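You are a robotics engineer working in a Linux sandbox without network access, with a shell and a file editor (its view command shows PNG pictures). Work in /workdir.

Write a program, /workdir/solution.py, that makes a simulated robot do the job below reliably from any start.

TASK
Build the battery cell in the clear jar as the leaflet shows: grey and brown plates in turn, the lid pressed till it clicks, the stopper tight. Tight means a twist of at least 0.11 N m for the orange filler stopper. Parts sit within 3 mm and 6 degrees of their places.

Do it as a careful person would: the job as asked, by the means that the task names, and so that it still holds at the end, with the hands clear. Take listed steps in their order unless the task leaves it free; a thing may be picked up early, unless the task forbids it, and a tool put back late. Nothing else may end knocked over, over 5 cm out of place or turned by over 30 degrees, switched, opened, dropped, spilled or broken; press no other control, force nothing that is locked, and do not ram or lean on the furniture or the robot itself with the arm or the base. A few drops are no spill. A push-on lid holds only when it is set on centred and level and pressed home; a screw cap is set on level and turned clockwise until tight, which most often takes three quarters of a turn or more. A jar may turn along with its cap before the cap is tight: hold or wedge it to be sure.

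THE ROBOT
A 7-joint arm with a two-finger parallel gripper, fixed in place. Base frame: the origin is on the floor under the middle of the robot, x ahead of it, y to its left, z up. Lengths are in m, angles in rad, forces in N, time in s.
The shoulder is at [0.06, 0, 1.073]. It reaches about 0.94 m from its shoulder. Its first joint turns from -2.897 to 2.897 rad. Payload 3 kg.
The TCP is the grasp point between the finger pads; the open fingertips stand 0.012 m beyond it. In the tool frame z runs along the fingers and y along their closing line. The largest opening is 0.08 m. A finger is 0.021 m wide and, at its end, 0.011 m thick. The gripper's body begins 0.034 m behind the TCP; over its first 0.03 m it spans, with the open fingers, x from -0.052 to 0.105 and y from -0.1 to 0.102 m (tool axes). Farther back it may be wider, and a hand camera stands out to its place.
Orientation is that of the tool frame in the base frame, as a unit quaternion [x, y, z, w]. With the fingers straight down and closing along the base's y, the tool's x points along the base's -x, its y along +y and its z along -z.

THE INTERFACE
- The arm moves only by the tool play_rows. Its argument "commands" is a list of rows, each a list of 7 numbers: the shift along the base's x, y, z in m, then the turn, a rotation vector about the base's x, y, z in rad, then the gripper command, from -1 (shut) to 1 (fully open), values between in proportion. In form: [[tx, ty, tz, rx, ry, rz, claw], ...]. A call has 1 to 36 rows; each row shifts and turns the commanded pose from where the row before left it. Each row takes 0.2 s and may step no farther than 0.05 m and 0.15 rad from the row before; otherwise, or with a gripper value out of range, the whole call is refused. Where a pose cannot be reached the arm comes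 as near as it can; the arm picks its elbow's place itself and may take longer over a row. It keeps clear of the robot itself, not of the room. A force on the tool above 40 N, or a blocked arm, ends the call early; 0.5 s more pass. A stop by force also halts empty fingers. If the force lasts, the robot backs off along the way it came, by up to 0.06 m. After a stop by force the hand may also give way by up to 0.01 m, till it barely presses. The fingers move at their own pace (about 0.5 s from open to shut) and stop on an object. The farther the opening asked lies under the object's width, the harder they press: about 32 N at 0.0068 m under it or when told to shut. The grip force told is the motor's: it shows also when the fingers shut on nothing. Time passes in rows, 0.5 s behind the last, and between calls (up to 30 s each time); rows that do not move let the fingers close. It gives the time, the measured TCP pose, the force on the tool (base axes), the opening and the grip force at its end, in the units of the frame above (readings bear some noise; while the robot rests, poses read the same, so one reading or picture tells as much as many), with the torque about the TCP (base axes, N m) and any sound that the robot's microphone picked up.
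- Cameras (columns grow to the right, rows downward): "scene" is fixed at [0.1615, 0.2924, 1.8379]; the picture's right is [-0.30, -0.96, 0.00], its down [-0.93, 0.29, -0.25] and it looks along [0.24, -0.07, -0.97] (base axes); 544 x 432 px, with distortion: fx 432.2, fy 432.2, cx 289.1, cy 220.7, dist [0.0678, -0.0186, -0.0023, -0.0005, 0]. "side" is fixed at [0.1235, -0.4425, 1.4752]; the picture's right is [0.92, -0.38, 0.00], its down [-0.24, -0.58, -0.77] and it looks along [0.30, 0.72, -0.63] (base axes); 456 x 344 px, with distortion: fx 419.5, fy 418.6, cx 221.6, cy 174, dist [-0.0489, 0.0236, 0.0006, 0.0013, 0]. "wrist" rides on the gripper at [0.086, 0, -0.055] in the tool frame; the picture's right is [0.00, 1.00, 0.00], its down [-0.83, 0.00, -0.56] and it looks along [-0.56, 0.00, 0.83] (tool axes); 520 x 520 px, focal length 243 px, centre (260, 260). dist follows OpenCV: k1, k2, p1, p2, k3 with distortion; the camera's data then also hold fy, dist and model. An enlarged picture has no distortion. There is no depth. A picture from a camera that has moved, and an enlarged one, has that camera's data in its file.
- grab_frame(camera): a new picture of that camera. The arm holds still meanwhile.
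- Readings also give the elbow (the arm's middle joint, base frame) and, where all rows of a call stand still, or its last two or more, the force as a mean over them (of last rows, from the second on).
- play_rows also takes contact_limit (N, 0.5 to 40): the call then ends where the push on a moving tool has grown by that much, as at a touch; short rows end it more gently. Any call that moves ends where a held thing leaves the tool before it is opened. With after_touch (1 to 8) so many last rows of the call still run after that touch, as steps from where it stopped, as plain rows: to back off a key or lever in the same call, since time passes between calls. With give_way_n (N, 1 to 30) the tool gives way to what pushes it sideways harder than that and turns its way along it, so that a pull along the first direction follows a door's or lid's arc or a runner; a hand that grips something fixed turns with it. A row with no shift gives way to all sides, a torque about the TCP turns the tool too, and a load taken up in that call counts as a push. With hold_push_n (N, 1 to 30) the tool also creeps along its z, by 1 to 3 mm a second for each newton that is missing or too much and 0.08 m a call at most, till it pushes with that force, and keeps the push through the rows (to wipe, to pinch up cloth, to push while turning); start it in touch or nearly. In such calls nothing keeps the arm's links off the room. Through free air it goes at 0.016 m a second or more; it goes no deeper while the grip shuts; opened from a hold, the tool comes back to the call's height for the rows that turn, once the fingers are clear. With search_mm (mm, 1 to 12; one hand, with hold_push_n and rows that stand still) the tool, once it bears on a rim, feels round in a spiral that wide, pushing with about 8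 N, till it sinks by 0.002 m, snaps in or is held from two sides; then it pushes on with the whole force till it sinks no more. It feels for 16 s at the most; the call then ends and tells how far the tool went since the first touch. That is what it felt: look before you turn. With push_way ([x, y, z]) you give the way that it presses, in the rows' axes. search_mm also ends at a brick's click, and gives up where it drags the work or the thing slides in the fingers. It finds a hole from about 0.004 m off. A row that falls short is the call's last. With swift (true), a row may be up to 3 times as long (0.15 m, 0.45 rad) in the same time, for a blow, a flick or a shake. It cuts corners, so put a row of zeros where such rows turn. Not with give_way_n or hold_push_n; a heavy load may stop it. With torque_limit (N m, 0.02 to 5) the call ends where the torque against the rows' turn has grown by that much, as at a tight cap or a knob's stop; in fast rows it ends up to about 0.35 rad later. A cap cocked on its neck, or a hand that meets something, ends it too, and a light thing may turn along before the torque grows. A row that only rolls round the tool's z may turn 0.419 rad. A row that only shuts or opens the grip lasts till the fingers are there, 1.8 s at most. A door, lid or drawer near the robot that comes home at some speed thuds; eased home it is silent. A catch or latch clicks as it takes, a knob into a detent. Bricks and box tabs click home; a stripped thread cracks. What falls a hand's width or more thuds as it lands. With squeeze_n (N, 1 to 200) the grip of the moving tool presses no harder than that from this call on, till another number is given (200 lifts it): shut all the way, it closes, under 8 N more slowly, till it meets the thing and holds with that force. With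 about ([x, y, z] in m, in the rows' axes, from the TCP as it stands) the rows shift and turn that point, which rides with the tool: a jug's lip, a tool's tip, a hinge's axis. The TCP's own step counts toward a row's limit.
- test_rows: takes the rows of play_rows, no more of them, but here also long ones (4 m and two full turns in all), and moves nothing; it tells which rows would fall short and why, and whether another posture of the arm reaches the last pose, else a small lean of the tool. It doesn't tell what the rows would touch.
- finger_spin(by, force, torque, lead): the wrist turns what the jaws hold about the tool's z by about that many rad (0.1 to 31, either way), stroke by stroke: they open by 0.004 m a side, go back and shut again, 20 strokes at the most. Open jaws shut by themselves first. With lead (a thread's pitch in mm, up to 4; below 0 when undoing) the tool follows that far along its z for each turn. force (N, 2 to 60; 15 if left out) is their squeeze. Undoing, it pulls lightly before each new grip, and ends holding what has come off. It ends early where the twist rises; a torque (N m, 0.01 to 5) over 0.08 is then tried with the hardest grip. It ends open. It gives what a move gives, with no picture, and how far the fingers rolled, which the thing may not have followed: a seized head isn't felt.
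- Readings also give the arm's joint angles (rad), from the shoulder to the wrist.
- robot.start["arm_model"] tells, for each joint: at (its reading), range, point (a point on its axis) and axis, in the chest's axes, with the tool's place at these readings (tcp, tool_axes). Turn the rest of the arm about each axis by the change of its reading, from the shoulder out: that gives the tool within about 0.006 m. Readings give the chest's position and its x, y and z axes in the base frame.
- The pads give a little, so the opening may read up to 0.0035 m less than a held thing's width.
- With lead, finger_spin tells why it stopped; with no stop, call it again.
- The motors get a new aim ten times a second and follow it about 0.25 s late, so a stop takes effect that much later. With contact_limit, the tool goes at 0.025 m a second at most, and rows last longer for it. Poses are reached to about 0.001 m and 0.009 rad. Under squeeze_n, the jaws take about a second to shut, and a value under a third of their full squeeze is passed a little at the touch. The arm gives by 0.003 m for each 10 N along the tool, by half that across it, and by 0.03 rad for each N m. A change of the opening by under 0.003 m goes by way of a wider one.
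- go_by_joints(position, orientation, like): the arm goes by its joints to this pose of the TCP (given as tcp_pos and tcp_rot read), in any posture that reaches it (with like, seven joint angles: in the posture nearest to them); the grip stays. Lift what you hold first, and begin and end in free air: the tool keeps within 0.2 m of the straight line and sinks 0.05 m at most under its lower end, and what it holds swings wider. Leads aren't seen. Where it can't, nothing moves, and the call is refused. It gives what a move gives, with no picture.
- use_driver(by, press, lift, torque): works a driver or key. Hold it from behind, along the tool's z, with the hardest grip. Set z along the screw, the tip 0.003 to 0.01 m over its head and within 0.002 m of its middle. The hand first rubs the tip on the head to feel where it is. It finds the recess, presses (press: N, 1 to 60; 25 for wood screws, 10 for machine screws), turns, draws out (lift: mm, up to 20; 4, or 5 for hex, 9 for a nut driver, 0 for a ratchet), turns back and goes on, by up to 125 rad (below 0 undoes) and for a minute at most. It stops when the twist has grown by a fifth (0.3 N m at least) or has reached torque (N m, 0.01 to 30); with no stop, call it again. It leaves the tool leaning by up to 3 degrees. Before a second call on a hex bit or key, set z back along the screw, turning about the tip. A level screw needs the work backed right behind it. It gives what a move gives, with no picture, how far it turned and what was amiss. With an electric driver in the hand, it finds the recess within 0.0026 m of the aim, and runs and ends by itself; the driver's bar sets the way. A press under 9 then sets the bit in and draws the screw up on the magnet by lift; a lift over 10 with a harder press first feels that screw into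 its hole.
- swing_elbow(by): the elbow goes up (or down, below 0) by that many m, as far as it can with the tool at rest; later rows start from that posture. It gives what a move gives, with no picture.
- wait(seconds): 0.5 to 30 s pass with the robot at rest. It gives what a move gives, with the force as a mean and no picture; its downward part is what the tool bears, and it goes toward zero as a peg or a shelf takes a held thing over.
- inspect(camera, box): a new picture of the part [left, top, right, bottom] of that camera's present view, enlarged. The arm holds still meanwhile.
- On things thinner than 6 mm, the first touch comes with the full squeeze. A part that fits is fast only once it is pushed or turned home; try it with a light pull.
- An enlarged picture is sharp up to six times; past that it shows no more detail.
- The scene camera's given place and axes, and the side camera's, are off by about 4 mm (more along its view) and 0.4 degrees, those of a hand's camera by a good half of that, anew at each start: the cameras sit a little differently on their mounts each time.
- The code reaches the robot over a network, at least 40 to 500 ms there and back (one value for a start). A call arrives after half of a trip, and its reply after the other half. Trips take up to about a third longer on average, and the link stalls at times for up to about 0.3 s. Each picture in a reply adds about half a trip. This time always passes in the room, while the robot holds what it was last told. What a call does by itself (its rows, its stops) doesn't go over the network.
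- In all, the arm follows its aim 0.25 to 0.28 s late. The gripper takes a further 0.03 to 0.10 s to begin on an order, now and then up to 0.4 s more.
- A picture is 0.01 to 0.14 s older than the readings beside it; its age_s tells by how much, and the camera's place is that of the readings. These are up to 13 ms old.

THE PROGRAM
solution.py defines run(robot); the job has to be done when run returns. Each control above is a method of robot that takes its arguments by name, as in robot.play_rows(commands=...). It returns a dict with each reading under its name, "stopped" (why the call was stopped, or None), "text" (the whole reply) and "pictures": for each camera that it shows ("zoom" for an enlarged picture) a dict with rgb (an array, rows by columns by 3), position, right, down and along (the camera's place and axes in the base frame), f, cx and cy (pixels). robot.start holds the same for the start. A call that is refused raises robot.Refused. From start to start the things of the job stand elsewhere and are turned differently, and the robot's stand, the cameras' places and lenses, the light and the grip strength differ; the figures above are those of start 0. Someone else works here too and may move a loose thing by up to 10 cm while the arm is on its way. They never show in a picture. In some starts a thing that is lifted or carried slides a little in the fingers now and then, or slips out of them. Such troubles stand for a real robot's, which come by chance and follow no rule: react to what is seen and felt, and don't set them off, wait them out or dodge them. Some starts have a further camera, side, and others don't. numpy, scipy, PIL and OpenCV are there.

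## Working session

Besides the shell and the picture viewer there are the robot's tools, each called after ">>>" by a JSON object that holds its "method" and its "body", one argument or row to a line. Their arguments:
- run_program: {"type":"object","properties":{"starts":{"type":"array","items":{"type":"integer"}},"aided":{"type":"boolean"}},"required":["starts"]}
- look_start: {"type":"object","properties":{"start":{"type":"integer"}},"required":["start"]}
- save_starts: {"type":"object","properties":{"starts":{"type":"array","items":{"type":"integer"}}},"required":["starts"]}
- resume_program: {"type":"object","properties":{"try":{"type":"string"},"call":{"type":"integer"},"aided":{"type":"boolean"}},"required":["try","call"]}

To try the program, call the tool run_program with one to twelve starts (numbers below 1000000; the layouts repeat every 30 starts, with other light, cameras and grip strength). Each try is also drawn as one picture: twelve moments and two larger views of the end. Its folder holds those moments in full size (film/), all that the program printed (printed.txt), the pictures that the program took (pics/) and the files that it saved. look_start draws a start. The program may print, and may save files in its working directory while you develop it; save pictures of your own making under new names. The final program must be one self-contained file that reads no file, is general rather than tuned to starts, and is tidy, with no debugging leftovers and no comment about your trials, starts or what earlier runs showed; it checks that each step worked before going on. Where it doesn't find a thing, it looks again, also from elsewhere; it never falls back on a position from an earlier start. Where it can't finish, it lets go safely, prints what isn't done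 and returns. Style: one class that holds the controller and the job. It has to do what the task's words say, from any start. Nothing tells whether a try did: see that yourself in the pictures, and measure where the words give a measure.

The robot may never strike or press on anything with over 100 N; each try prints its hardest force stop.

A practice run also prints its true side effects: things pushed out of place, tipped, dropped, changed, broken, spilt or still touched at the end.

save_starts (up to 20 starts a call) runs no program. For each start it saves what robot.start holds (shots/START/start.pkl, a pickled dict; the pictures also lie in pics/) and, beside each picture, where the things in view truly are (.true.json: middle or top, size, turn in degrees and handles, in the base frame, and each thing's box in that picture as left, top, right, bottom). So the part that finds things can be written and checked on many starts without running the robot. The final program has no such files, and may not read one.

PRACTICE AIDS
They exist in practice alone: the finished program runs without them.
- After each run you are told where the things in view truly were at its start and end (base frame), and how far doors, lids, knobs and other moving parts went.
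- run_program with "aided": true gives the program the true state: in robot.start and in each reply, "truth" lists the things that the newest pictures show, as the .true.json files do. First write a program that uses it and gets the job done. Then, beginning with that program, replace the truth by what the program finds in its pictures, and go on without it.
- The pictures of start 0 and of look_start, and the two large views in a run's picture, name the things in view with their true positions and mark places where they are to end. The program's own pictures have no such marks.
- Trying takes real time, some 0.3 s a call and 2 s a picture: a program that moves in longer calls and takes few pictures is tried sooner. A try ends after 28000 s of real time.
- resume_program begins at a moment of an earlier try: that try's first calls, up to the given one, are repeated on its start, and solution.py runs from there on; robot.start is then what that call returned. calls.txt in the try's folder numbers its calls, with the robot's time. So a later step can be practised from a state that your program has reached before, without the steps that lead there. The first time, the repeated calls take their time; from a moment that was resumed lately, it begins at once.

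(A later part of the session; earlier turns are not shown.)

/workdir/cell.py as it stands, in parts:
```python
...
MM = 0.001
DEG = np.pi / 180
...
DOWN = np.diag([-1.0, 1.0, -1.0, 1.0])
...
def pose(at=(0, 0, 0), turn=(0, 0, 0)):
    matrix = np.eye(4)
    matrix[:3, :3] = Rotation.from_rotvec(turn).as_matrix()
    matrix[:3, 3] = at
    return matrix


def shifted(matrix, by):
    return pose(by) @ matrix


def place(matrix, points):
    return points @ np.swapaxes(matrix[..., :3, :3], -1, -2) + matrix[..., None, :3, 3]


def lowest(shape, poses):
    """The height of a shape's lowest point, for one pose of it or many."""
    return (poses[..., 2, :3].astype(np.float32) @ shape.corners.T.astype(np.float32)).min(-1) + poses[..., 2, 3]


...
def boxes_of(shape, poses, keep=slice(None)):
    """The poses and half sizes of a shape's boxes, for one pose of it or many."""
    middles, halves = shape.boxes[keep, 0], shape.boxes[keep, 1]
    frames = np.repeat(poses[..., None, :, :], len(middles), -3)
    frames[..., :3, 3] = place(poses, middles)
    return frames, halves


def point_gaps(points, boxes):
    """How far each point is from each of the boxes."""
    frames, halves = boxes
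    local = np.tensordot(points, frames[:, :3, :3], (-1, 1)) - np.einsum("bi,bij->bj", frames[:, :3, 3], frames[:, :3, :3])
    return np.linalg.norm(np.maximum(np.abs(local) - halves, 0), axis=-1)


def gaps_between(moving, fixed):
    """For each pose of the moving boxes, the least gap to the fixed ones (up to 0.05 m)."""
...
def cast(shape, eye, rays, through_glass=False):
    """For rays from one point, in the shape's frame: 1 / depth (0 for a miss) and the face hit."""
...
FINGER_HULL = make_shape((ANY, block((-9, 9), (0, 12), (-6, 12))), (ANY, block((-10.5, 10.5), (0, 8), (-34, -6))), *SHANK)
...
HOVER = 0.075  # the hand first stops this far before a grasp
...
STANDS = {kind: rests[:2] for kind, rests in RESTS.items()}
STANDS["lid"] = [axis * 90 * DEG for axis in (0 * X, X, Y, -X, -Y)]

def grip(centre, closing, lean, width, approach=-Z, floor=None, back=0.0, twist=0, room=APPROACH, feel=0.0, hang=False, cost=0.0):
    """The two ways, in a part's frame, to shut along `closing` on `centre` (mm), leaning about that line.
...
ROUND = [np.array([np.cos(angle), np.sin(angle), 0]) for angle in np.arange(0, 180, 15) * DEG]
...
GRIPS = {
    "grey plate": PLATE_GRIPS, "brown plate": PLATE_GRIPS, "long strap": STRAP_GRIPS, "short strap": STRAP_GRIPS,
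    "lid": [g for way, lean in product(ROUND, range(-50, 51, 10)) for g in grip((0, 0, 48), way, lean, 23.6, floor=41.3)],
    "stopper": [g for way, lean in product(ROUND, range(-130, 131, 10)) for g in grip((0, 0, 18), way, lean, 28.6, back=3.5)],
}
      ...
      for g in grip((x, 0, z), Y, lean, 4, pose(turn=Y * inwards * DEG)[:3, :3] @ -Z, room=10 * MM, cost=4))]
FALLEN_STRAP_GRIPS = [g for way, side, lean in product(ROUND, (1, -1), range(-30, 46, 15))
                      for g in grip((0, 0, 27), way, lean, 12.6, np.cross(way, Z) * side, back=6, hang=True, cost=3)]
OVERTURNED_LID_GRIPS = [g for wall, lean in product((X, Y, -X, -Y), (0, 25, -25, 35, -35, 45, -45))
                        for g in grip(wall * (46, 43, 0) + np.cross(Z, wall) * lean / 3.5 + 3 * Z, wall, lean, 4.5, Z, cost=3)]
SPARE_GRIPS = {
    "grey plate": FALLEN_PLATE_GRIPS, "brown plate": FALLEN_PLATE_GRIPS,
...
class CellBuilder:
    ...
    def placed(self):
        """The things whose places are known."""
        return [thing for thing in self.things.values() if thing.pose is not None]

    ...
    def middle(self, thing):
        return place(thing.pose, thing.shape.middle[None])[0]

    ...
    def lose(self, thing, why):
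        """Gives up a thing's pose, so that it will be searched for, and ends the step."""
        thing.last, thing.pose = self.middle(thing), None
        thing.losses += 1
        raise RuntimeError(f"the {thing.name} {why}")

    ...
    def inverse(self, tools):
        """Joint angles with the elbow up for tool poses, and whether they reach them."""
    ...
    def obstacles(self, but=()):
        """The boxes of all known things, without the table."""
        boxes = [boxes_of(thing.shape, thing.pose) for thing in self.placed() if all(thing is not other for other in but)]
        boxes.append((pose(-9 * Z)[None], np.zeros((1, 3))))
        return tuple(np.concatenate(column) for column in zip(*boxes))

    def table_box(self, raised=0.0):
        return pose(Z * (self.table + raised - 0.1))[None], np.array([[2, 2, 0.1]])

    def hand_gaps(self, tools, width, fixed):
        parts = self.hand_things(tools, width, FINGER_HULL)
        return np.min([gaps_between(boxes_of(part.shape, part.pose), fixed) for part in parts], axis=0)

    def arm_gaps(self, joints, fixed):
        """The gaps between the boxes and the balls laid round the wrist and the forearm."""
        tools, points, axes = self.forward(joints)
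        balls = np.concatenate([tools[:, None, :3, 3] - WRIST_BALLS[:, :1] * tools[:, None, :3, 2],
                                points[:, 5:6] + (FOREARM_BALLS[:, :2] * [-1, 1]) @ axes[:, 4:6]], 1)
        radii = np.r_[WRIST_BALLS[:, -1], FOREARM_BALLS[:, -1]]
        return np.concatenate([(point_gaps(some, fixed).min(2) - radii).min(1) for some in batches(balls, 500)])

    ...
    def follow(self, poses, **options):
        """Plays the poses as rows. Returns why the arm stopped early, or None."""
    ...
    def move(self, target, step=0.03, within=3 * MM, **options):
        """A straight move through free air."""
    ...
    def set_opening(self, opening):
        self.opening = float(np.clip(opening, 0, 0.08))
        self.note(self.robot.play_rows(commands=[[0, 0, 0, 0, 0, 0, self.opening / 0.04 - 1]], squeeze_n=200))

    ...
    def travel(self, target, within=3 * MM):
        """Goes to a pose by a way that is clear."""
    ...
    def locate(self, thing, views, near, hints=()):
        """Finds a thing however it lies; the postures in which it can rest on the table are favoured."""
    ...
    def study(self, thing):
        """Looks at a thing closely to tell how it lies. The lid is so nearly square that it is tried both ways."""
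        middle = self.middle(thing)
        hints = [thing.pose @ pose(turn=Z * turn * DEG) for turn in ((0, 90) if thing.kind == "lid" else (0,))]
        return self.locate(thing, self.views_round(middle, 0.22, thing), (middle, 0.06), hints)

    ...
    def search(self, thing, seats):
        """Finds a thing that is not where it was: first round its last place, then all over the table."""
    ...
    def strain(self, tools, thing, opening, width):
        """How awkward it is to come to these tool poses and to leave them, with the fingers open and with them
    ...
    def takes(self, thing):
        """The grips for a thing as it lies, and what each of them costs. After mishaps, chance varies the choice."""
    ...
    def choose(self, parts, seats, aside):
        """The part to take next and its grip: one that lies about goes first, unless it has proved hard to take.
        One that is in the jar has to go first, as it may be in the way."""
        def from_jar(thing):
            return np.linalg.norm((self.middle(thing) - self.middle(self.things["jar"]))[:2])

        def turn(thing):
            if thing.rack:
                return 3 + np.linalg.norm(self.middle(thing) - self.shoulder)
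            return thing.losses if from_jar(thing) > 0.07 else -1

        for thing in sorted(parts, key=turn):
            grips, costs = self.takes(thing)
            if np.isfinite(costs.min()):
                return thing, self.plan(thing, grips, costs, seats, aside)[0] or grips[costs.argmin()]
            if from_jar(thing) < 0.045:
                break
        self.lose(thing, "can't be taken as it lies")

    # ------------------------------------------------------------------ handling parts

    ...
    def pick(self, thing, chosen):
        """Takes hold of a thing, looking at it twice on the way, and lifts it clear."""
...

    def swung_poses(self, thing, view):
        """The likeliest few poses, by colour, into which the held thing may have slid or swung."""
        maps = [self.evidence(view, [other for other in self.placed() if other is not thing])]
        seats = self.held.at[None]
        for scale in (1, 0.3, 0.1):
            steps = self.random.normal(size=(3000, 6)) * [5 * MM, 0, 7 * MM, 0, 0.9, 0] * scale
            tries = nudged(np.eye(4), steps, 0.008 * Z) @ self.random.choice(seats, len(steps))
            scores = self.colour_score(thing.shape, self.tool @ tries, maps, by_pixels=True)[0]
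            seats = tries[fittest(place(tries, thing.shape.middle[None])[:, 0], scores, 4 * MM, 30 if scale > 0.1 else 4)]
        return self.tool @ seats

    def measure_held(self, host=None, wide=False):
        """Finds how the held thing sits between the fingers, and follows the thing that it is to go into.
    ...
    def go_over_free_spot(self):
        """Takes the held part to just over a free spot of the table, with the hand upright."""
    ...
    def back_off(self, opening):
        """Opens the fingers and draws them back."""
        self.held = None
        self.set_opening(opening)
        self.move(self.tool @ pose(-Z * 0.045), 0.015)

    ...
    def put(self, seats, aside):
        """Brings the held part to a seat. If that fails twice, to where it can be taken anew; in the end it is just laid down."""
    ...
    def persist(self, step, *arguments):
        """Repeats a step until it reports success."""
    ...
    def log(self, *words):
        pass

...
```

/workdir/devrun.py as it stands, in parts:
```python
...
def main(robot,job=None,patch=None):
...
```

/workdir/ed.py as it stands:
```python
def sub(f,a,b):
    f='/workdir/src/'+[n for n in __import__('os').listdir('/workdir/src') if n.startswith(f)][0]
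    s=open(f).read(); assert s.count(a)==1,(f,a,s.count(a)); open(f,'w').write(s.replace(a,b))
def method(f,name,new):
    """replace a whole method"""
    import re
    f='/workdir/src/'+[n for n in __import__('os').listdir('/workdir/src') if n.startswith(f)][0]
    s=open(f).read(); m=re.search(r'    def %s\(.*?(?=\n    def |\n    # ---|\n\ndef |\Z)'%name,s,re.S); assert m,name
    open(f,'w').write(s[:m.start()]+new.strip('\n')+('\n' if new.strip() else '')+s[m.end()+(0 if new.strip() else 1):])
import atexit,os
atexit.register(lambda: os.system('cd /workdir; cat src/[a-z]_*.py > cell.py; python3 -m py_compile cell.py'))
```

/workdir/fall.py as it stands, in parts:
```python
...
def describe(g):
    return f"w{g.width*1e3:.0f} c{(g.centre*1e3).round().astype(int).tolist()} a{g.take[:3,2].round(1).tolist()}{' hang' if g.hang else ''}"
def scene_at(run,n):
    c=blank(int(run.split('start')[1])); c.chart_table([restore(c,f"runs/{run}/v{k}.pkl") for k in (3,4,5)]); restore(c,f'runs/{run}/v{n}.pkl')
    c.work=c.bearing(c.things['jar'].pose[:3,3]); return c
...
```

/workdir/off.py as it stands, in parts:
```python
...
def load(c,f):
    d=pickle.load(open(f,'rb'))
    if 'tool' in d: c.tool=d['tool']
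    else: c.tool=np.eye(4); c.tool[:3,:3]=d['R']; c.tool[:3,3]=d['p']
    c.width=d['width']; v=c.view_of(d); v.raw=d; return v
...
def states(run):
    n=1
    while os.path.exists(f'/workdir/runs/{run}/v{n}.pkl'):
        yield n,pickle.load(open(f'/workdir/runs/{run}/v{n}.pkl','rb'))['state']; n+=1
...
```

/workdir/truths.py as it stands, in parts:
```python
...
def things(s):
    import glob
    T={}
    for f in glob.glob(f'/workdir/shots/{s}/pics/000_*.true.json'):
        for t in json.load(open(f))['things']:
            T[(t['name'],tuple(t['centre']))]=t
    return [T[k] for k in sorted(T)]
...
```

View /tmp/a.png

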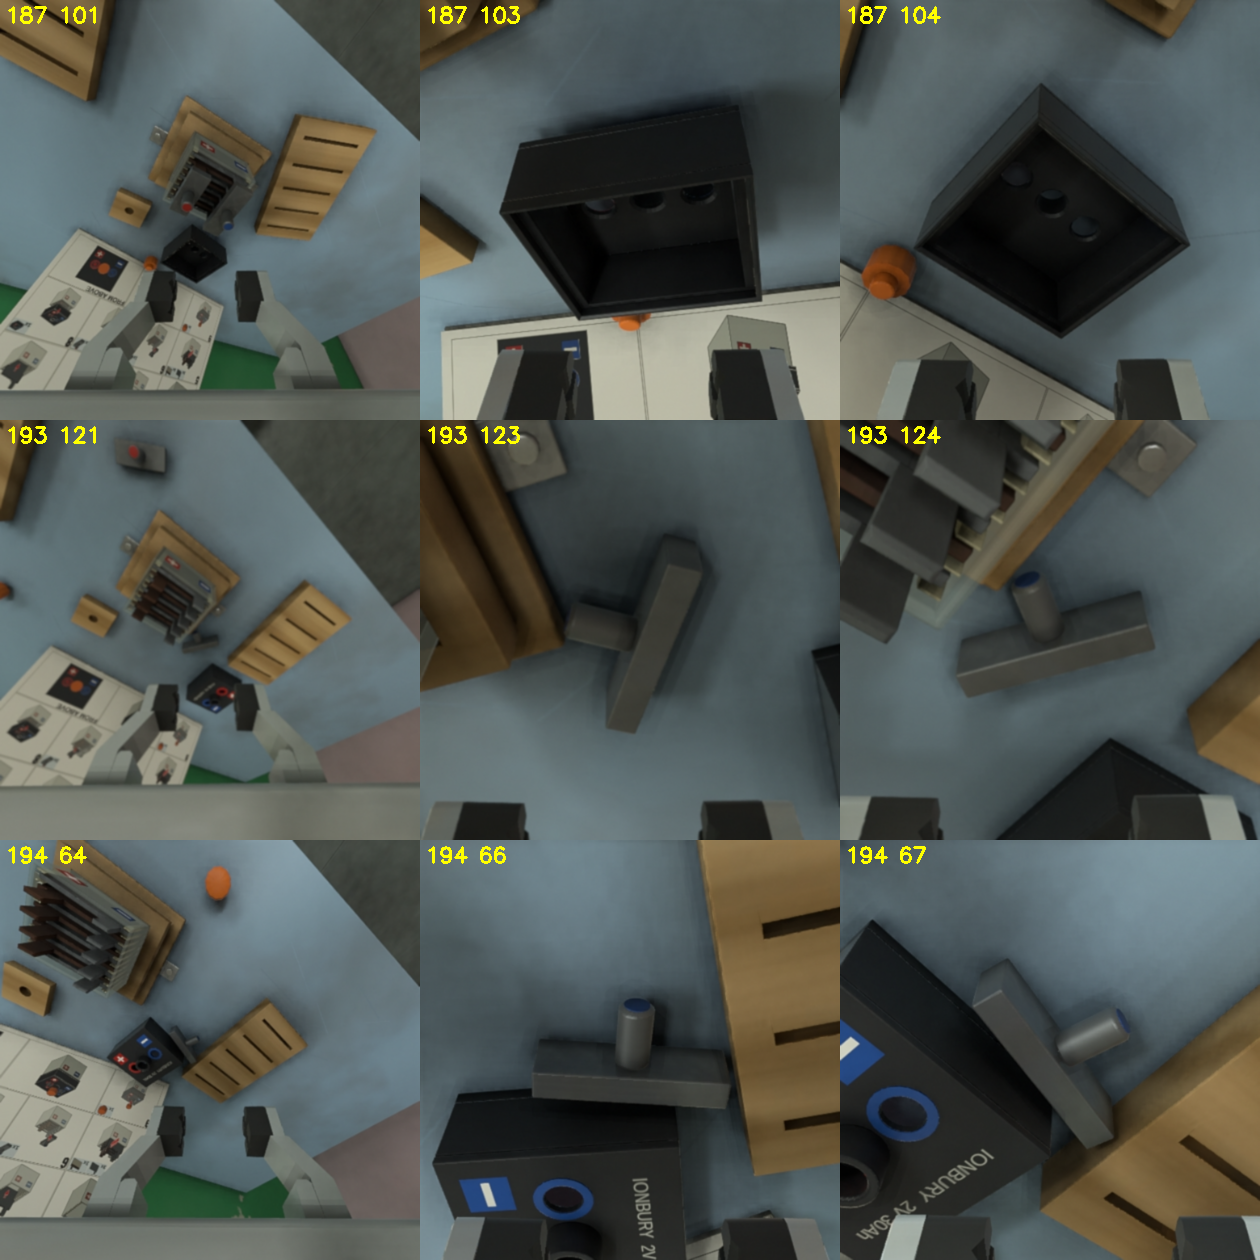

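```bash
cd /workdir; cat > /tmp/t.py <<'E'
from fall import *
from collections import Counter
def why(c,t,grips):
    out=Counter()
    for g in grips:
        tool=(t.pose@g.take)[None]; r=[]
        if c.hand_gaps(tool,g.opening,c.table_box())[0]<=.3*MM: out['table']+=1; continue
        for o in c.placed():
            if o is t: continue
            b=boxes_of(o.shape,o.pose)
            if min(c.hand_gaps(tool@pose(-Z*back),gape,b)[0] for back,gape in ((0,g.opening),(0,g.width),(.02,g.opening),(.045,g.opening),(HOVER,g.opening)))<=1.5*MM: r.append('cell' if 'plate' in o.kind or o.kind in('jar',) or 'strap' in o.kind else o.kind)
        if not r:
            st=np.concatenate([tool,tool@pose(-Z*HOVER),shifted(tool,Z*HOVER)]); j,ok=c.inverse(st)
            if not ok.all(): r.append('reach'+str(ok*1))
            elif c.arm_gaps(j,c.obstacles([t])).min()<.005: r.append('arm')
            else: r.append('ok')
        out[tuple(sorted(set(r)))]+=1
    return out
for run,name in (('038_start187','lid'),('038_start193','long strap'),('038_start194','long strap')):
    L=[l for l in open(f'runs/{run}/log.txt') if 'find '+name in l]
    n=int(re.match(r'\[(\d+)',L[-1])[1])
    ns=[k for k,s in states(run) if k>n-12 and s['things'][name][1] is not None]
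    c=scene_at(run,ns[-1]); t=c.things[name]
    print(run,ns[-1],c.middle(t),t.pose[2,:3],np.linalg.norm((c.middle(t)-c.shoulder)[:2]))
    print(why(c,t,SPARE_GRIPS[t.kind]))
E
python3 - < /tmp/t.py
```

```text
038_start187 189 [0.29 0.81 0.77] [ 0.  0. -1.] 0.8431466837598742
Counter({('reach[0 0 0]',): 32, ('base', 'cell'): 10, ('reach[0 1 0]',): 4, ('arm',): 2, ('leaflet',): 2, ('grey rack',): 2, ('reach[0 1 1]',): 2, ('base', 'cell', 'rest'): 1, ('rest',): 1})
038_start193 209 [0.58 0.39 0.75] [ 1.   -0.01 -0.02] 0.6516243947050748
Counter({'table': 286, ('base', 'cell'): 2})
038_start194 152 [0.23 0.68 0.75] [-1.   -0.02  0.  ] 0.7044572910481255
Counter({'table': 286, ('grey rack',): 1, ('grey rack', 'lid'): 1})
```

```bash
cd /workdir; cp -r src /tmp/src_ctx9; cat > /tmp/e.py <<'E'
from ed import *
sub('b','''FALLEN_STRAP_GRIPS = [g for way, side, lean in product(ROUND, (1, -1), range(-30, 46, 15))
                      for g in grip((0, 0, 27), way, lean, 12.6, np.cross(way, Z) * side, back=6, hang=True, cost=3)]''',
'''FALLEN_STRAP_GRIPS = [
    *(g for way, side, lean, (back, room, cost) in product(ROUND, (1, -1), range(-45, 46, 15), ((6, 14, 3), (8.5, 8, 5)))
      for g in grip((0, 0, 27), way, lean, 12.6, np.cross(way, Z) * side, back=back, room=room * MM, hang=True, cost=cost)),
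    *(g for face, y, lean in product((X, -X), (-20, 20), range(-45, 46, 15))
      for g in grip((0, y, 6), Z, lean, 12, face, floor=-9, room=9 * MM, cost=7))]''')
sub('b','''STANDS["lid"] =''','''STANDS["long strap"] = STANDS["short strap"] = [axis * 90 * DEG for axis in (0 * Y, Y, -Y)]
STANDS["lid"] =''')
E
python3 - < /tmp/e.py; cat >> /tmp/t.py <<'E'
    print('table',c.table,lowest(t.shape,t.pose)); grips,costs=c.takes(t); k=costs.argmin(); print(np.isfinite(costs).sum(),costs[k],describe(grips[k]))
E
python3 - < /tmp/t.py
```

```text
038_start187 189 [0.29 0.81 0.77] [ 0.  0. -1.] 0.8431466837598742
Counter({('reach[0 0 0]',): 32, ('base', 'cell'): 10, ('reach[0 1 0]',): 4, ('arm',): 2, ('leaflet',): 2, ('grey rack',): 2, ('reach[0 1 1]',): 2, ('base', 'cell', 'rest'): 1, ('rest',): 1})
table 0.7396085495510484 0.7378317088520145
0 inf w24 c[0, 0, 48] a[0.0, -0.8, -0.6]
038_start193 209 [0.58 0.39 0.75] [ 1.   -0.01 -0.02] 0.6516243947050748
Counter({'table': 712, ('base', 'cell'): 11, ('base', 'cell', 'lid'): 3, ('base', 'lid'): 1, ('base', 'cell', 'grey rack', 'lid'): 1})
table 0.739137884118513 0.7358633930457938
0 inf w22 c[0, 0, 6] a[0.0, -0.5, -0.9]
038_start194 152 [0.23 0.68 0.75] [-1.   -0.02  0.  ] 0.7044572910481255
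Counter({'table': 704, ('grey rack', 'lid'): 10, ('lid',): 7, ('grey rack',): 3, ('ok',): 1, ('base', 'cell', 'grey rack', 'lid'): 1, ('grey rack', 'leaflet', 'lid'): 1, ('base', 'cell', 'lid'): 1})
table 0.7392633279368771 0.735737415163929
1 7.699322700891294 w13 c[0, 0, 27] a[1.0, -0.0, 0.0] hang
```

```bash
cd /workdir; python3 - <<'E'
s=open('/tmp/t.py').read()
s=s.replace("    print(run,ns[-1]","""    views=[load(c,f'runs/{run}/v{k}.pkl') for k in (n-2,n-1,n)]; c.locate(t,views,(c.middle(t),.06),[t.pose]); pickle.dump(t.pose,open(f'/tmp/pose_{run}.pkl','wb'))
    print(run,ns[-1]""")
open('/tmp/t.py','w').write(s)
E
python3 - < /tmp/t.py
```

```text
038_start187 189 [0.29 0.81 0.77] [-0.  0. -1.] 0.8431905223224183
Counter({('reach[0 0 0]',): 32, ('base', 'cell'): 10, ('reach[0 1 0]',): 4, ('arm',): 2, ('leaflet',): 2, ('grey rack',): 2, ('reach[0 1 1]',): 2, ('base', 'cell', 'rest'): 1, ('rest',): 1})
table 0.7396085495510484 0.7389555802106683
0 inf w24 c[0, 0, 48] a[0.0, -0.8, -0.6]
038_start193 209 [0.58 0.39 0.75] [-1.  0. -0.] 0.6516860439403107
Counter({'table': 680, ('base', 'cell'): 30, ('base', 'cell', 'lid'): 7, ('base', 'cell', 'grey rack'): 5, ('base', 'lid'): 3, ('base', 'cell', 'grey rack', 'lid'): 2, ('base', 'grey rack', 'lid'): 1})
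table 0.739137884118513 0.7386029524722725
0 inf w22 c[0, 0, 6] a[0.0, -0.5, -0.9]
038_start194 152 [0.23 0.68 0.75] [-1. -0. -0.] 0.7045071323257033
Counter({'table': 678, ('grey rack', 'lid'): 16, ('lid',): 12, ('grey rack',): 12, ('base', 'cell', 'lid'): 4, ('grey rack', 'leaflet', 'lid'): 3, ('base', 'cell', 'grey rack', 'lid'): 2, ('base', 'lid'): 1})
table 0.7392633279368771 0.739249861755817
0 inf w22 c[0, 0, 6] a[0.0, -0.5, -0.9]
```

```bash
cd /workdir; diff -r src /tmp/src_ctx9 | head -20; ls *.py; cat solution.py
```

```text
diff -r src/b_models.py /tmp/src_ctx9/b_models.py
85d84
< STANDS["long strap"] = STANDS["short strap"] = [axis * 90 * DEG for axis in (0 * Y, Y, -Y)]
133,137c132,133
< FALLEN_STRAP_GRIPS = [
<     *(g for way, side, lean, (back, room, cost) in product(ROUND, (1, -1), range(-45, 46, 15), ((6, 14, 3), (8.5, 8, 5)))
<       for g in grip((0, 0, 27), way, lean, 12.6, np.cross(way, Z) * side, back=back, room=room * MM, hang=True, cost=cost)),
<     *(g for face, y, lean in product((X, -X), (-20, 20), range(-45, 46, 15))
<       for g in grip((0, y, 6), Z, lean, 12, face, floor=-9, room=9 * MM, cost=7))]
---
> FALLEN_STRAP_GRIPS = [g for way, side, lean in product(ROUND, (1, -1), range(-30, 46, 15))
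>                       for g in grip((0, 0, 27), way, lean, 12.6, np.cross(way, Z) * side, back=6, hang=True, cost=3)]
build.py
cell.py
dev.py
devrun.py
dims.py
drops.py
ed.py
fall.py
fallback_027.py
final.py
meas.py
off.py
reg.py
sheet.py
solution.py
sv.py
truths.py
import sys; sys.path.insert(0,'/workdir'); import devrun, drops
def run(robot): devrun.main(robot,patch=drops.patcher(0.0,0.85,('long strap','short strap','lid'),5))
```

```bash
cd /workdir; for r in 038_start193 038_start194 038_start187 037_start181; do echo $r; wc -l runs/$r/calls.txt; grep -n "INJECT\|can't be taken" runs/$r/log.txt | head -4; done; sed -n 1,5p runs/038_start193/calls.txt | cut -c1-200
```

```text
038_start193
548 runs/038_start193/calls.txt
321:[119|727] INJECT long strap 10 13 [533.8 383.7 914.2]
352:Trying again, as the long strap can't be taken as it lies.
382:Trying again, as the long strap can't be taken as it lies.
412:Trying again, as the long strap can't be taken as it lies.
038_start194
375 runs/038_start194/calls.txt
165:[62|378] INJECT long strap 10 17 [188.2 689.  920.6]
209:Trying again, as the long strap can't be taken as it lies.
251:Trying again, as the long strap can't be taken as it lies.
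291:Trying again, as the long strap can't be taken as it lies.
038_start187
484 runs/038_start187/calls.txt
156:[62|340] INJECT long strap 3 14 [-95.4 785.3 909.2]
192:[76|421] INJECT short strap 6 14 [467.6 612.7 907.1]
247:[99|579] INJECT lid 11 16 [235.7 704.  970.4]
285:Trying again, as the lid can't be taken as it lies.
037_start181
180 runs/037_start181/calls.txt
90:[20|116] INJECT grey plate 5 6 12 [163.5 648.2 965.6]
155:[47|282] INJECT brown plate 1 6 12 [424.2 425.  981.4]
187:[56|329] INJECT brown plate 2 2 12 [518.9 377.1 946.9]
1 4.7 s play_rows
2 4.8 s grab_frame
3 6.3 s swing_elbow
4 8.8 s play_rows
5 8.9 s grab_frame
```

```bash
cd /workdir; cat ed.py; ls runs/031_start101 | grep -v "^v" ; ls /tmp/*.py | head -30; sed -n 1,60p src/d_see.py | cut -c1-170
```

```text
def sub(f,a,b):
    f='/workdir/src/'+[n for n in __import__('os').listdir('/workdir/src') if n.startswith(f)][0]
    s=open(f).read(); assert s.count(a)==1,(f,a,s.count(a)); open(f,'w').write(s.replace(a,b))
def method(f,name,new):
    """replace a whole method"""
    import re
    f='/workdir/src/'+[n for n in __import__('os').listdir('/workdir/src') if n.startswith(f)][0]
    s=open(f).read(); m=re.search(r'    def %s\(.*?(?=\n    def |\n    # ---|\n\ndef |\Z)'%name,s,re.S); assert m,name
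    open(f,'w').write(s[:m.start()]+new.strip('\n')+('\n' if new.strip() else '')+s[m.end()+(0 if new.strip() else 1):])
import atexit,os
atexit.register(lambda: os.system('cd /workdir; cat src/[a-z]_*.py > cell.py; python3 -m py_compile cell.py'))
calls.txt
film
film.png
log.txt
pics
printed.txt
solution.py
/tmp/cell_020.py
/tmp/e.py
/tmp/hand.py
/tmp/oldcell.py
/tmp/st.py
/tmp/sv.py
/tmp/t.py
/tmp/t2.py
/tmp/t3.py

    # ------------------------------------------------------------------ seeing

    def view_of(self, picture):
        given = np.eye(4)
        given[:3] = np.column_stack([picture[key] for key in ("right", "down", "along", "position")])
        return SimpleNamespace(given=given, f=picture["f"], centre=np.array([picture["cx"], picture["cy"]]),
                               rgb=cv2.GaussianBlur(picture["rgb"].astype(np.float32), (0, 0), 0.7),
                               hand=self.hand_things(self.tool, self.width), chance=None)

    def project(self, view, points):
        """Pixels and depths of points."""
        local = place(np.linalg.inv(view.given @ self.mount_error).astype(points.dtype), points)
        depth = np.maximum(local[..., 2], 1e-3)
        return local[..., :2] * (view.f / depth[..., None]) + view.centre.astype(points.dtype), depth

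    def rays(self, view, pixels):
        """The camera's place, and the rays through pixels, each of depth 1."""
        camera = view.given @ self.mount_error
        return camera[:3, 3], np.column_stack([(pixels - view.centre) / view.f, np.ones(len(pixels))]) @ camera[:3, :3].T

    def trace(self, view, pixels, things, through_glass=False):
        """What the models put at these pixels: depth, colour, normal and the number of the thing."""
        eye, rays = self.rays(view, pixels)
        nearness = np.maximum(rays[:, 2] / (self.table - 2 * MM - eye[2]), 1e-3)
        colour, normal, owner = np.full(len(rays), TABLE), np.tile(Z, (len(rays), 1)), np.full(len(rays), -1)
        ways = unit(rays)
        for number, thing in enumerate(things + view.hand):
            turn, shape = thing.pose[:3, :3], thing.shape
            towards = turn @ shape.middle + thing.pose[:3, 3] - eye
            for near in batches(np.flatnonzero(towards @ towards - (ways @ towards) ** 2 < shape.radius ** 2), 20000):
                found, face = cast(shape, (eye - thing.pose[:3, 3]) @ turn, rays[near] @ turn, through_glass)
                wins = found > nearness[near]
                near, face = near[wins], face[wins]
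                nearness[near], colour[near], owner[near] = found[wins], shape.colours[face], number
                normal[near] = shape.planes[face, :3] @ turn.T
        return 1 / nearness, colour, normal, owner

    def chances(self, rgb):
        """For each pixel and colour of the palette, how well they agree, from 0 to 1."""
        logs = np.log(rgb + 4) - self.table_shade
        tint = np.stack([logs[..., 0] - logs[..., 1], logs[..., 2] - logs[..., 1], logs.mean(-1)], -1)
        trust = np.minimum(np.exp((tint[..., 2:] + 0.5) * [1.1, 1.1, 0]), 1)
        misfit = np.stack([(((tint - mean) * scale * trust) ** 2).sum(-1) for mean, scale in PALETTE], -1)
        agreement = (1 + misfit / 6) ** -4
        agreement[..., LEAD] = np.maximum(agreement[..., LEAD], 0.7 * agreement[..., BLACK])  # lead looks black in shade
        return (agreement / np.maximum(agreement.max(-1, keepdims=True), 0.008)).astype(np.float32)

    def edge_clues(self, thing, view, reach):
        """The thing's visible edge points, each with the picture's best edges within `reach` of it."""
        things = [thing] + [other for other in self.placed() if other is not thing]
        camera = view.given @ self.mount_error
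        points = place(thing.pose, thing.shape.edges[:, 0])
        along, left, right = np.moveaxis(thing.shape.edges[:, 1:] @ thing.pose[:3, :3].T, 1, 0)
        sight = unit(points - camera[:3, 3])
        faces_left, faces_right = (left * sight).sum(1) < 0, (right * sight).sum(1) < 0
        sheet = np.cross(sight, along)
        pixels, depth = self.project(view, points)
        keep = (faces_left != faces_right) | (faces_left & ((left * right).sum(1) < 0.8))
        keep &= (np.linalg.norm(sheet, axis=1) > 0.25) & (depth > 0.03)
```

```bash
cd /workdir; cat > /tmp/e.py <<'E'
from ed import *
method('f','free_spots','''
    def free_spots(self, thing, count=3, apart=0.14, within=np.inf):
        """A few points on the table with much room round them; best where it was bare from the start."""
        points, from_edge, bare = self.chart
        room = np.minimum(point_gaps(points, self.obstacles([thing])).min(1), from_edge - 0.01) - thing.shape.radius
        awkward = np.abs(np.linalg.norm((points - self.shoulder)[:, :2], axis=1) - 0.53)
        merit = (np.minimum(room, 0.08) + 0.3 * np.minimum(bare - thing.shape.radius, 0.02) - 1.5 * awkward ** 2
                 - 0.1 * np.linalg.norm(points - self.things["base"].pose[:3, 3], axis=1))
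        useful = room > 0.01 if within == np.inf else np.linalg.norm(points - self.middle(thing), axis=1) < within
        spots = []
        for point in points[useful][np.argsort(-merit[useful])]:
            if len(spots) < count and all(np.linalg.norm(point - spot) > apart for spot in spots):
                spots.append(point)
        return spots
''')
sub('f','''            if from_jar(thing) < 0.045:
                break
''','''            if from_jar(thing) < 0.045:
                break
        if from_jar(thing) > 0.07 and not thing.rack and thing.losses > 1:
            self.drag(thing)
''')
sub('f','''    def swung_poses(self''','''    def drag(self, thing):
        """Draws a thing that no grip reaches towards where there is more room, pressing on it with the fingers shut."""
        centre = place(thing.pose, thing.shape.boxes[:1, 0])
        top = centre[0] + Z - Z / cast(thing.shape, place(np.linalg.inv(thing.pose), centre + Z)[0], -thing.pose[2:3, :3])[0]
        tools = np.array([pose(top + 0.008 * Z, Z * yaw) @ pose(turn=tip * 25 * DEG) @ DOWN @ pose(-Z * 0.012)
                          for yaw in np.arange(0, 360, 15) * DEG for tip in (0 * X, X, -X, Y, -Y)])
        others = self.obstacles([thing])
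        for spot in self.free_spots(thing, 60, 0.025, 0.15):
            shifts = np.linspace(0, spot - top, 19) * [1, 1, 0]
            room = gaps_between(boxes_of(thing.shape, np.array([shifted(thing.pose, by) for by in shifts])), others)
            if room.min() < min(room[0], 3 * MM) - 2 * MM or np.linalg.norm(shifts[-1]) < 0.025:
                continue
            costs = sum(self.strain(shifted(tools, by - 0.008 * Z), thing, 0, 0) for by in shifts[::6])
            if np.isfinite(costs.min()):
                self.log("drag", thing.name, top * 1000, shifts[-1] * 1000, costs.min(), tools[costs.argmin(), :3, 2])
                self.set_opening(0)
                self.travel(tools[costs.argmin()] @ pose(-Z * HOVER))
                self.move(tools[costs.argmin()], 0.005, contact_limit=8)
                self.follow([self.tool] * 11 + [shifted(self.tool, by) for by in shifts], hold_push_n=8, push_way=[0, 0, -1])
                self.log("dragged", self.tool[:3, 3] * 1000, self.force)
                thing.pose = shifted(thing.pose, shifts[-1])
                return self.move(self.tool @ pose(-Z * HOVER), 0.015)

    def swung_poses(self''')
E
python3 - < /tmp/e.py; cat > /tmp/t2.py <<'E'
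from fall import *
import time
class Stop(Exception): pass
def stop(*a): raise Stop
cases=[('038_start187','lid'),('038_start193','long strap'),('038_start194','long strap')]
for run,name in cases:
    ns=[k for k,s in states(run) if name in s['things'] and s['things'][name][1] is not None]
    c=scene_at(run,ns[-1]); t=c.things[name]; t.pose=pickle.load(open(f'/tmp/pose_{run}.pkl','rb'))
    c.log=print; c.set_opening=stop; t0=time.time()
    try: c.drag(t); print('none')
    except Stop:
        pass
    print(time.time()-t0)
E
python3 - < /tmp/t2.py; grep -n "can't be taken" -B3 runs/037_start181/log.txt | head; tail -3 runs/037_start181/log.txt
```

```text
drag lid [289.81 811.37 793.96] [ 10.19 -71.37  -0.  ] 7.931078634660648 [-0.21  0.37 -0.91]
0.3059549331665039
drag long strap [585.26 404.63 760.6 ] [-125.26   15.37   -0.  ] 6.215617468886501 [ 0.11 -0.41 -0.91]
0.2342839241027832
none
3.6513729095458984
[67|381] seated brown plate 2 [ 0.1  0.4 -0.1 -0.2  0.1  0. ]
short job built
real 441 cpu 87 MB 292
```

```bash
cd /workdir; cat > /tmp/e.py <<'E'
from ed import *
method('f','drag','''
    def drag(self, thing):
        """Draws a thing that no grip reaches towards where there is more room, pressing on it with the fingers shut."""
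        centre = place(thing.pose, thing.shape.boxes[:1, 0])
        top = centre[0] + Z - Z / cast(thing.shape, place(np.linalg.inv(thing.pose), centre + Z)[0], -thing.pose[2:3, :3])[0]
        tools = np.array([pose(top, Z * yaw) @ pose(turn=tip * 25 * DEG) @ DOWN @ pose(-Z * 0.012, Z * roll) @ pose(X * aside)
                          for yaw, tip, roll, aside in product(np.arange(0, 360, 15) * DEG, (0 * X, X, -X, Y, -Y), [0], (0, -6 * MM, 6 * MM))])
        tools[:, 2, 3] += top[2] - np.min([lowest(FINGER_HULL, tools @ pose(turn=Z * turn)) for turn in (0, np.pi)], axis=0)
        tools = tools[np.argsort(self.strain(tools, thing, 0, 0))[:60]]
        others = self.obstacles([thing])
        for spot in self.free_spots(thing, 60, 0.025, 0.12):
            shifts = np.linspace(0, spot - top, 19) * [1, 1, 0]
            room = gaps_between(boxes_of(thing.shape, np.array([shifted(thing.pose, by) for by in shifts])), others)
            if room.min() < min(room[0], 3 * MM) - 2 * MM or np.linalg.norm(shifts[-1]) < 0.025:
                continue
            costs = sum(self.strain(shifted(tools, by), thing, 0, 0) for by in shifts[::6])
            if np.isfinite(costs.min()):
                self.log("drag", thing.name, top * 1000, shifts[-1] * 1000, costs.min(), tools[costs.argmin(), :3, 2])
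                self.set_opening(0)
                self.travel(tools[costs.argmin()] @ pose(-Z * HOVER))
                self.move(tools[costs.argmin()] @ pose(-Z * 0.005), 0.005, contact_limit=8)
                self.follow([self.tool] * 10 + [shifted(self.tool, by) for by in shifts], hold_push_n=8, push_way=[0, 0, -1])
                self.log("dragged", self.tool[:3, 3] * 1000, self.force)
                thing.pose = shifted(thing.pose, shifts[-1])
                return self.move(self.tool @ pose(-Z * HOVER), 0.015)
'''.replace('''pose(-Z * 0.012, Z * roll) @ pose(X * aside)''','pose([aside, 0, -0.012])').replace('tip, roll, aside','tip, aside').replace(' [0], (0,',' (0,'))
E
python3 - < /tmp/e.py; python3 - < /tmp/t2.py; cat runs/031_start101/solution.py
```

```text
drag lid [289.81 811.37 793.96] [ 10.19 -71.37  -0.  ] 7.711574989849318 [-0.21  0.37 -0.91]
0.40709829330444336
drag long strap [585.26 404.63 760.6 ] [-105.26   15.37   -0.  ] 4.501031825794396 [ 0.11 -0.41 -0.91]
0.36209893226623535
none
1.3170490264892578
import sys; sys.path.insert(0,'/workdir'); import devrun, numpy as np
def job(c,m):
    c.persist(c.survey)
    lid=c.things['lid']; seats=dict(m.STEPS)['lid']; S,G=m.STANDS['lid'],m.GRIPS['lid']
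    def until(test):
        def step():
            if lid.pose is None: c.search(lid,seats)
            if not c.held:
                if test(lid.pose[2,2]): return True
                c.pick(*c.choose([lid],seats,True))
            c.put(seats,True)
        c.persist(step)
    m.STANDS['lid']=S[1:]; until(lambda z:z<.5); c.log('HEARD on its side')
    m.STANDS['lid']=[m.X*np.pi]; m.GRIPS['lid']=m.OVERTURNED_LID_GRIPS; until(lambda z:z<-.5); c.log('HEARD overturned')
    m.STANDS['lid'],m.GRIPS['lid']=S,G
    lid.last,lid.pose=c.middle(lid),None
    c.persist(c.advance,'lid',seats,False); print('lid built'); c.persist(c.withdraw)
def run(robot): devrun.main(robot,job)
```

```bash
cd /workdir; cat > /tmp/t3.py <<'E'
from fall import *
run,name='038_start194','long strap'
ns=[k for k,s in states(run) if name in s['things'] and s['things'][name][1] is not None]
c=scene_at(run,ns[-1]); t=c.things[name]; t.pose=pickle.load(open(f'/tmp/pose_{run}.pkl','rb'))
for o in c.placed():
    if o is not t:
        g=gaps_between(boxes_of(t.shape,t.pose[None]),boxes_of(o.shape,o.pose))[0]
        if g<.04: print(o.name,g*1e3,c.middle(o))
top=place(t.pose,t.shape.boxes[:1,0])[0]; print(top,t.pose[:3,2])
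for spot in c.free_spots(t,60,.025,.12):
    sh=np.linspace(0,spot-top,19)*[1,1,0]
    room=gaps_between(boxes_of(t.shape,np.array([shifted(t.pose,b) for b in sh])),c.obstacles([t]))
    print((sh[-1]*1e3).round(),(room[[0,3,6,18]]*1e3).round(1),round(room.min()*1e3,1))
E
python3 - < /tmp/t3.py | head -30
```

```text
grey rack 2.0024270796551793 [0.14 0.73 0.75]
lid -16.400889127246458 [0.29 0.68 0.77]
[0.24 0.69 0.75] [-0.95 -0.3  -0.  ]
[-59. -88.  -0.] [-16.4  -2.7  11.1  37.2] -16.4
[-39. -68.  -0.] [-16.4  -6.9   2.7  36. ] -16.4
[-79. -68.  -0.] [-16.4  -0.5   5.8  13.3] -16.4
[ -39. -108.   -0.] [-16.4  -4.8   6.7   8.9] -16.4
[-19. -88.  -0.] [-16.4  -9.   -1.7   8.9] -16.4
[-59. -48.  -0.] [-16.4  -4.7   4.1   8.2] -16.4
[-19. -48.  -0.] [-16.4 -11.   -5.7  17.1] -16.4
[  1. -68.  -0.] [-16.4 -13.2 -10.    8.8] -16.4
[-39. -28.  -0.] [-16.4  -8.9  -1.3   3.1] -16.4
[   1. -108.   -0.] [-16.4 -11.2  -5.4 -11. ] -16.4
[ 21. -88.  -0.] [-16.4 -15.4 -14.4 -11. ] -16.4
[-99. -48.  -0.] [-16.4  -0.8  -3.5 -14.5] -16.4
[ 81. -68.  -0.] [-16.4 -21.9 -21.9 -17. ] -21.9
[  41. -108.   -0.] [-16.4 -17.6 -16.  -11. ] -17.9
[ 61. -88.  -0.] [-16.4 -21.7 -21.9 -12.9] -21.9
[-79. -28.  -0.] [-16.4  -2.5  -5.2 -19.6] -19.6
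[ 41. -68.  -0.] [-16.4 -19.6 -21.9 -19. ] -21.9
[  1. -28.  -0.] [-16.4 -15.2 -14.   -9.3] -16.4
[ 21. -48.  -0.] [-16.4 -17.4 -18.4 -15. ] -19.7
[-19.  -8.  -0.] [-16.4 -13.   -9.7  -2. ] -16.4
[-59.  -8.  -0.] [-16.4  -6.7  -6.9 -22.2] -22.2
[ 61. -48.  -0.] [-16.4 -21.9 -21.9 -21.9] -21.9
[-119.  -28.   -0.] [-16.4  -5.4 -12.8 -22.2] -22.2
[ 41. -28.  -0.] [-16.4 -21.6 -21.9 -21.9] -21.9
[-99.  -8.  -0.] [-16.4  -6.2 -14.5 -22.2] -22.2
[-39.  12.  -0.] [-16.4 -10.9  -8.6 -22.2] -22.2
[ 81. -28.  -0.] [-16.4 -21.9 -21.9 -21.9] -21.9
```

```bash
cd /workdir; cat > /tmp/e.py <<'E'
from ed import *
sub('f','''        if from_jar(thing) > 0.07 and not thing.rack and thing.losses > 1:
            self.drag(thing)
''','''        for other in self.placed():  # a thing that fell may have pushed the loose parts beside it
            if other.kind in GRIPS and not (other is thing or other.rack or other.done):
                if gaps_between(boxes_of(thing.shape, thing.pose[None]), boxes_of(other.shape, other.pose))[0] < 0.01:
                    self.study(other)
        if from_jar(thing) > 0.07 and not thing.rack and thing.losses > 1:
            self.drag(thing)
''')
E
python3 - < /tmp/e.py; cat > solution.py <<'E'
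import sys; sys.path.insert(0,'/workdir'); import devrun, numpy as np
def job(c,m):
    c.persist(c.survey)
    def tip_over(t,angle):
        seats=dict(m.STEPS)[t.kind]
        c.pick(*c.choose([t],seats,False)); c.measure_held(); c.go_over_free_spot()
        c.move(m.shifted(c.tool,m.Z*.05)); c.move(c.tool@m.pose(turn=m.Y*angle)); c.back_off(.05); c.lose(t,'tipped')
    def drag(t):
        seats=dict(m.STEPS)[t.kind]
        t.last=c.middle(t) if t.pose is not None else t.last
        c.search(t,seats); a=c.middle(t); up=t.pose[2,:3]
        f=c.free_spots
        c.free_spots=lambda th,*k: [s for s in f(th,*k) if np.linalg.norm(s-a)>.08]
        c.drag(t); c.free_spots=f
        b=c.middle(t); t.last=b; c.search(t,seats); c.log('HEARD result',t.name,up*10,(b-a)*1e3,(c.middle(t)-a)*1e3,t.pose[2,:3]*10)
    for name,angle in (('grey plate 1',.6),('long strap',0)):
        t=c.things[name]
        try:
            if name=='long strap':
                G=m.GRIPS[name]; m.GRIPS[name]=[g for g in G if abs(g.take[1,1])>.99]; angle=.9
            tip_over(t,angle)
        except RuntimeError as e: print(e)
        if name=='long strap': m.GRIPS[name]=G
        try: drag(t)
        except RuntimeError as e: print(e)
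    lid=c.things['lid']; seats=dict(m.STEPS)['lid']; S,G=m.STANDS['lid'],m.GRIPS['lid']
    def until(test):
        def step():
            if lid.pose is None: c.search(lid,seats)
            if not c.held:
                if test(lid.pose[2,2]): return True
                c.pick(*c.choose([lid],seats,True))
            c.put(seats,True)
        c.persist(step)
    m.STANDS['lid']=S[1:]; until(lambda z:z<.5); c.log('HEARD on its side')
    m.STANDS['lid']=[m.X*np.pi]; m.GRIPS['lid']=m.OVERTURNED_LID_GRIPS; until(lambda z:z<-.5); c.log('HEARD overturned')
    drag(lid); c.persist(c.withdraw)
def run(robot): devrun.main(robot,job)
E
```

```text
(no output)
```

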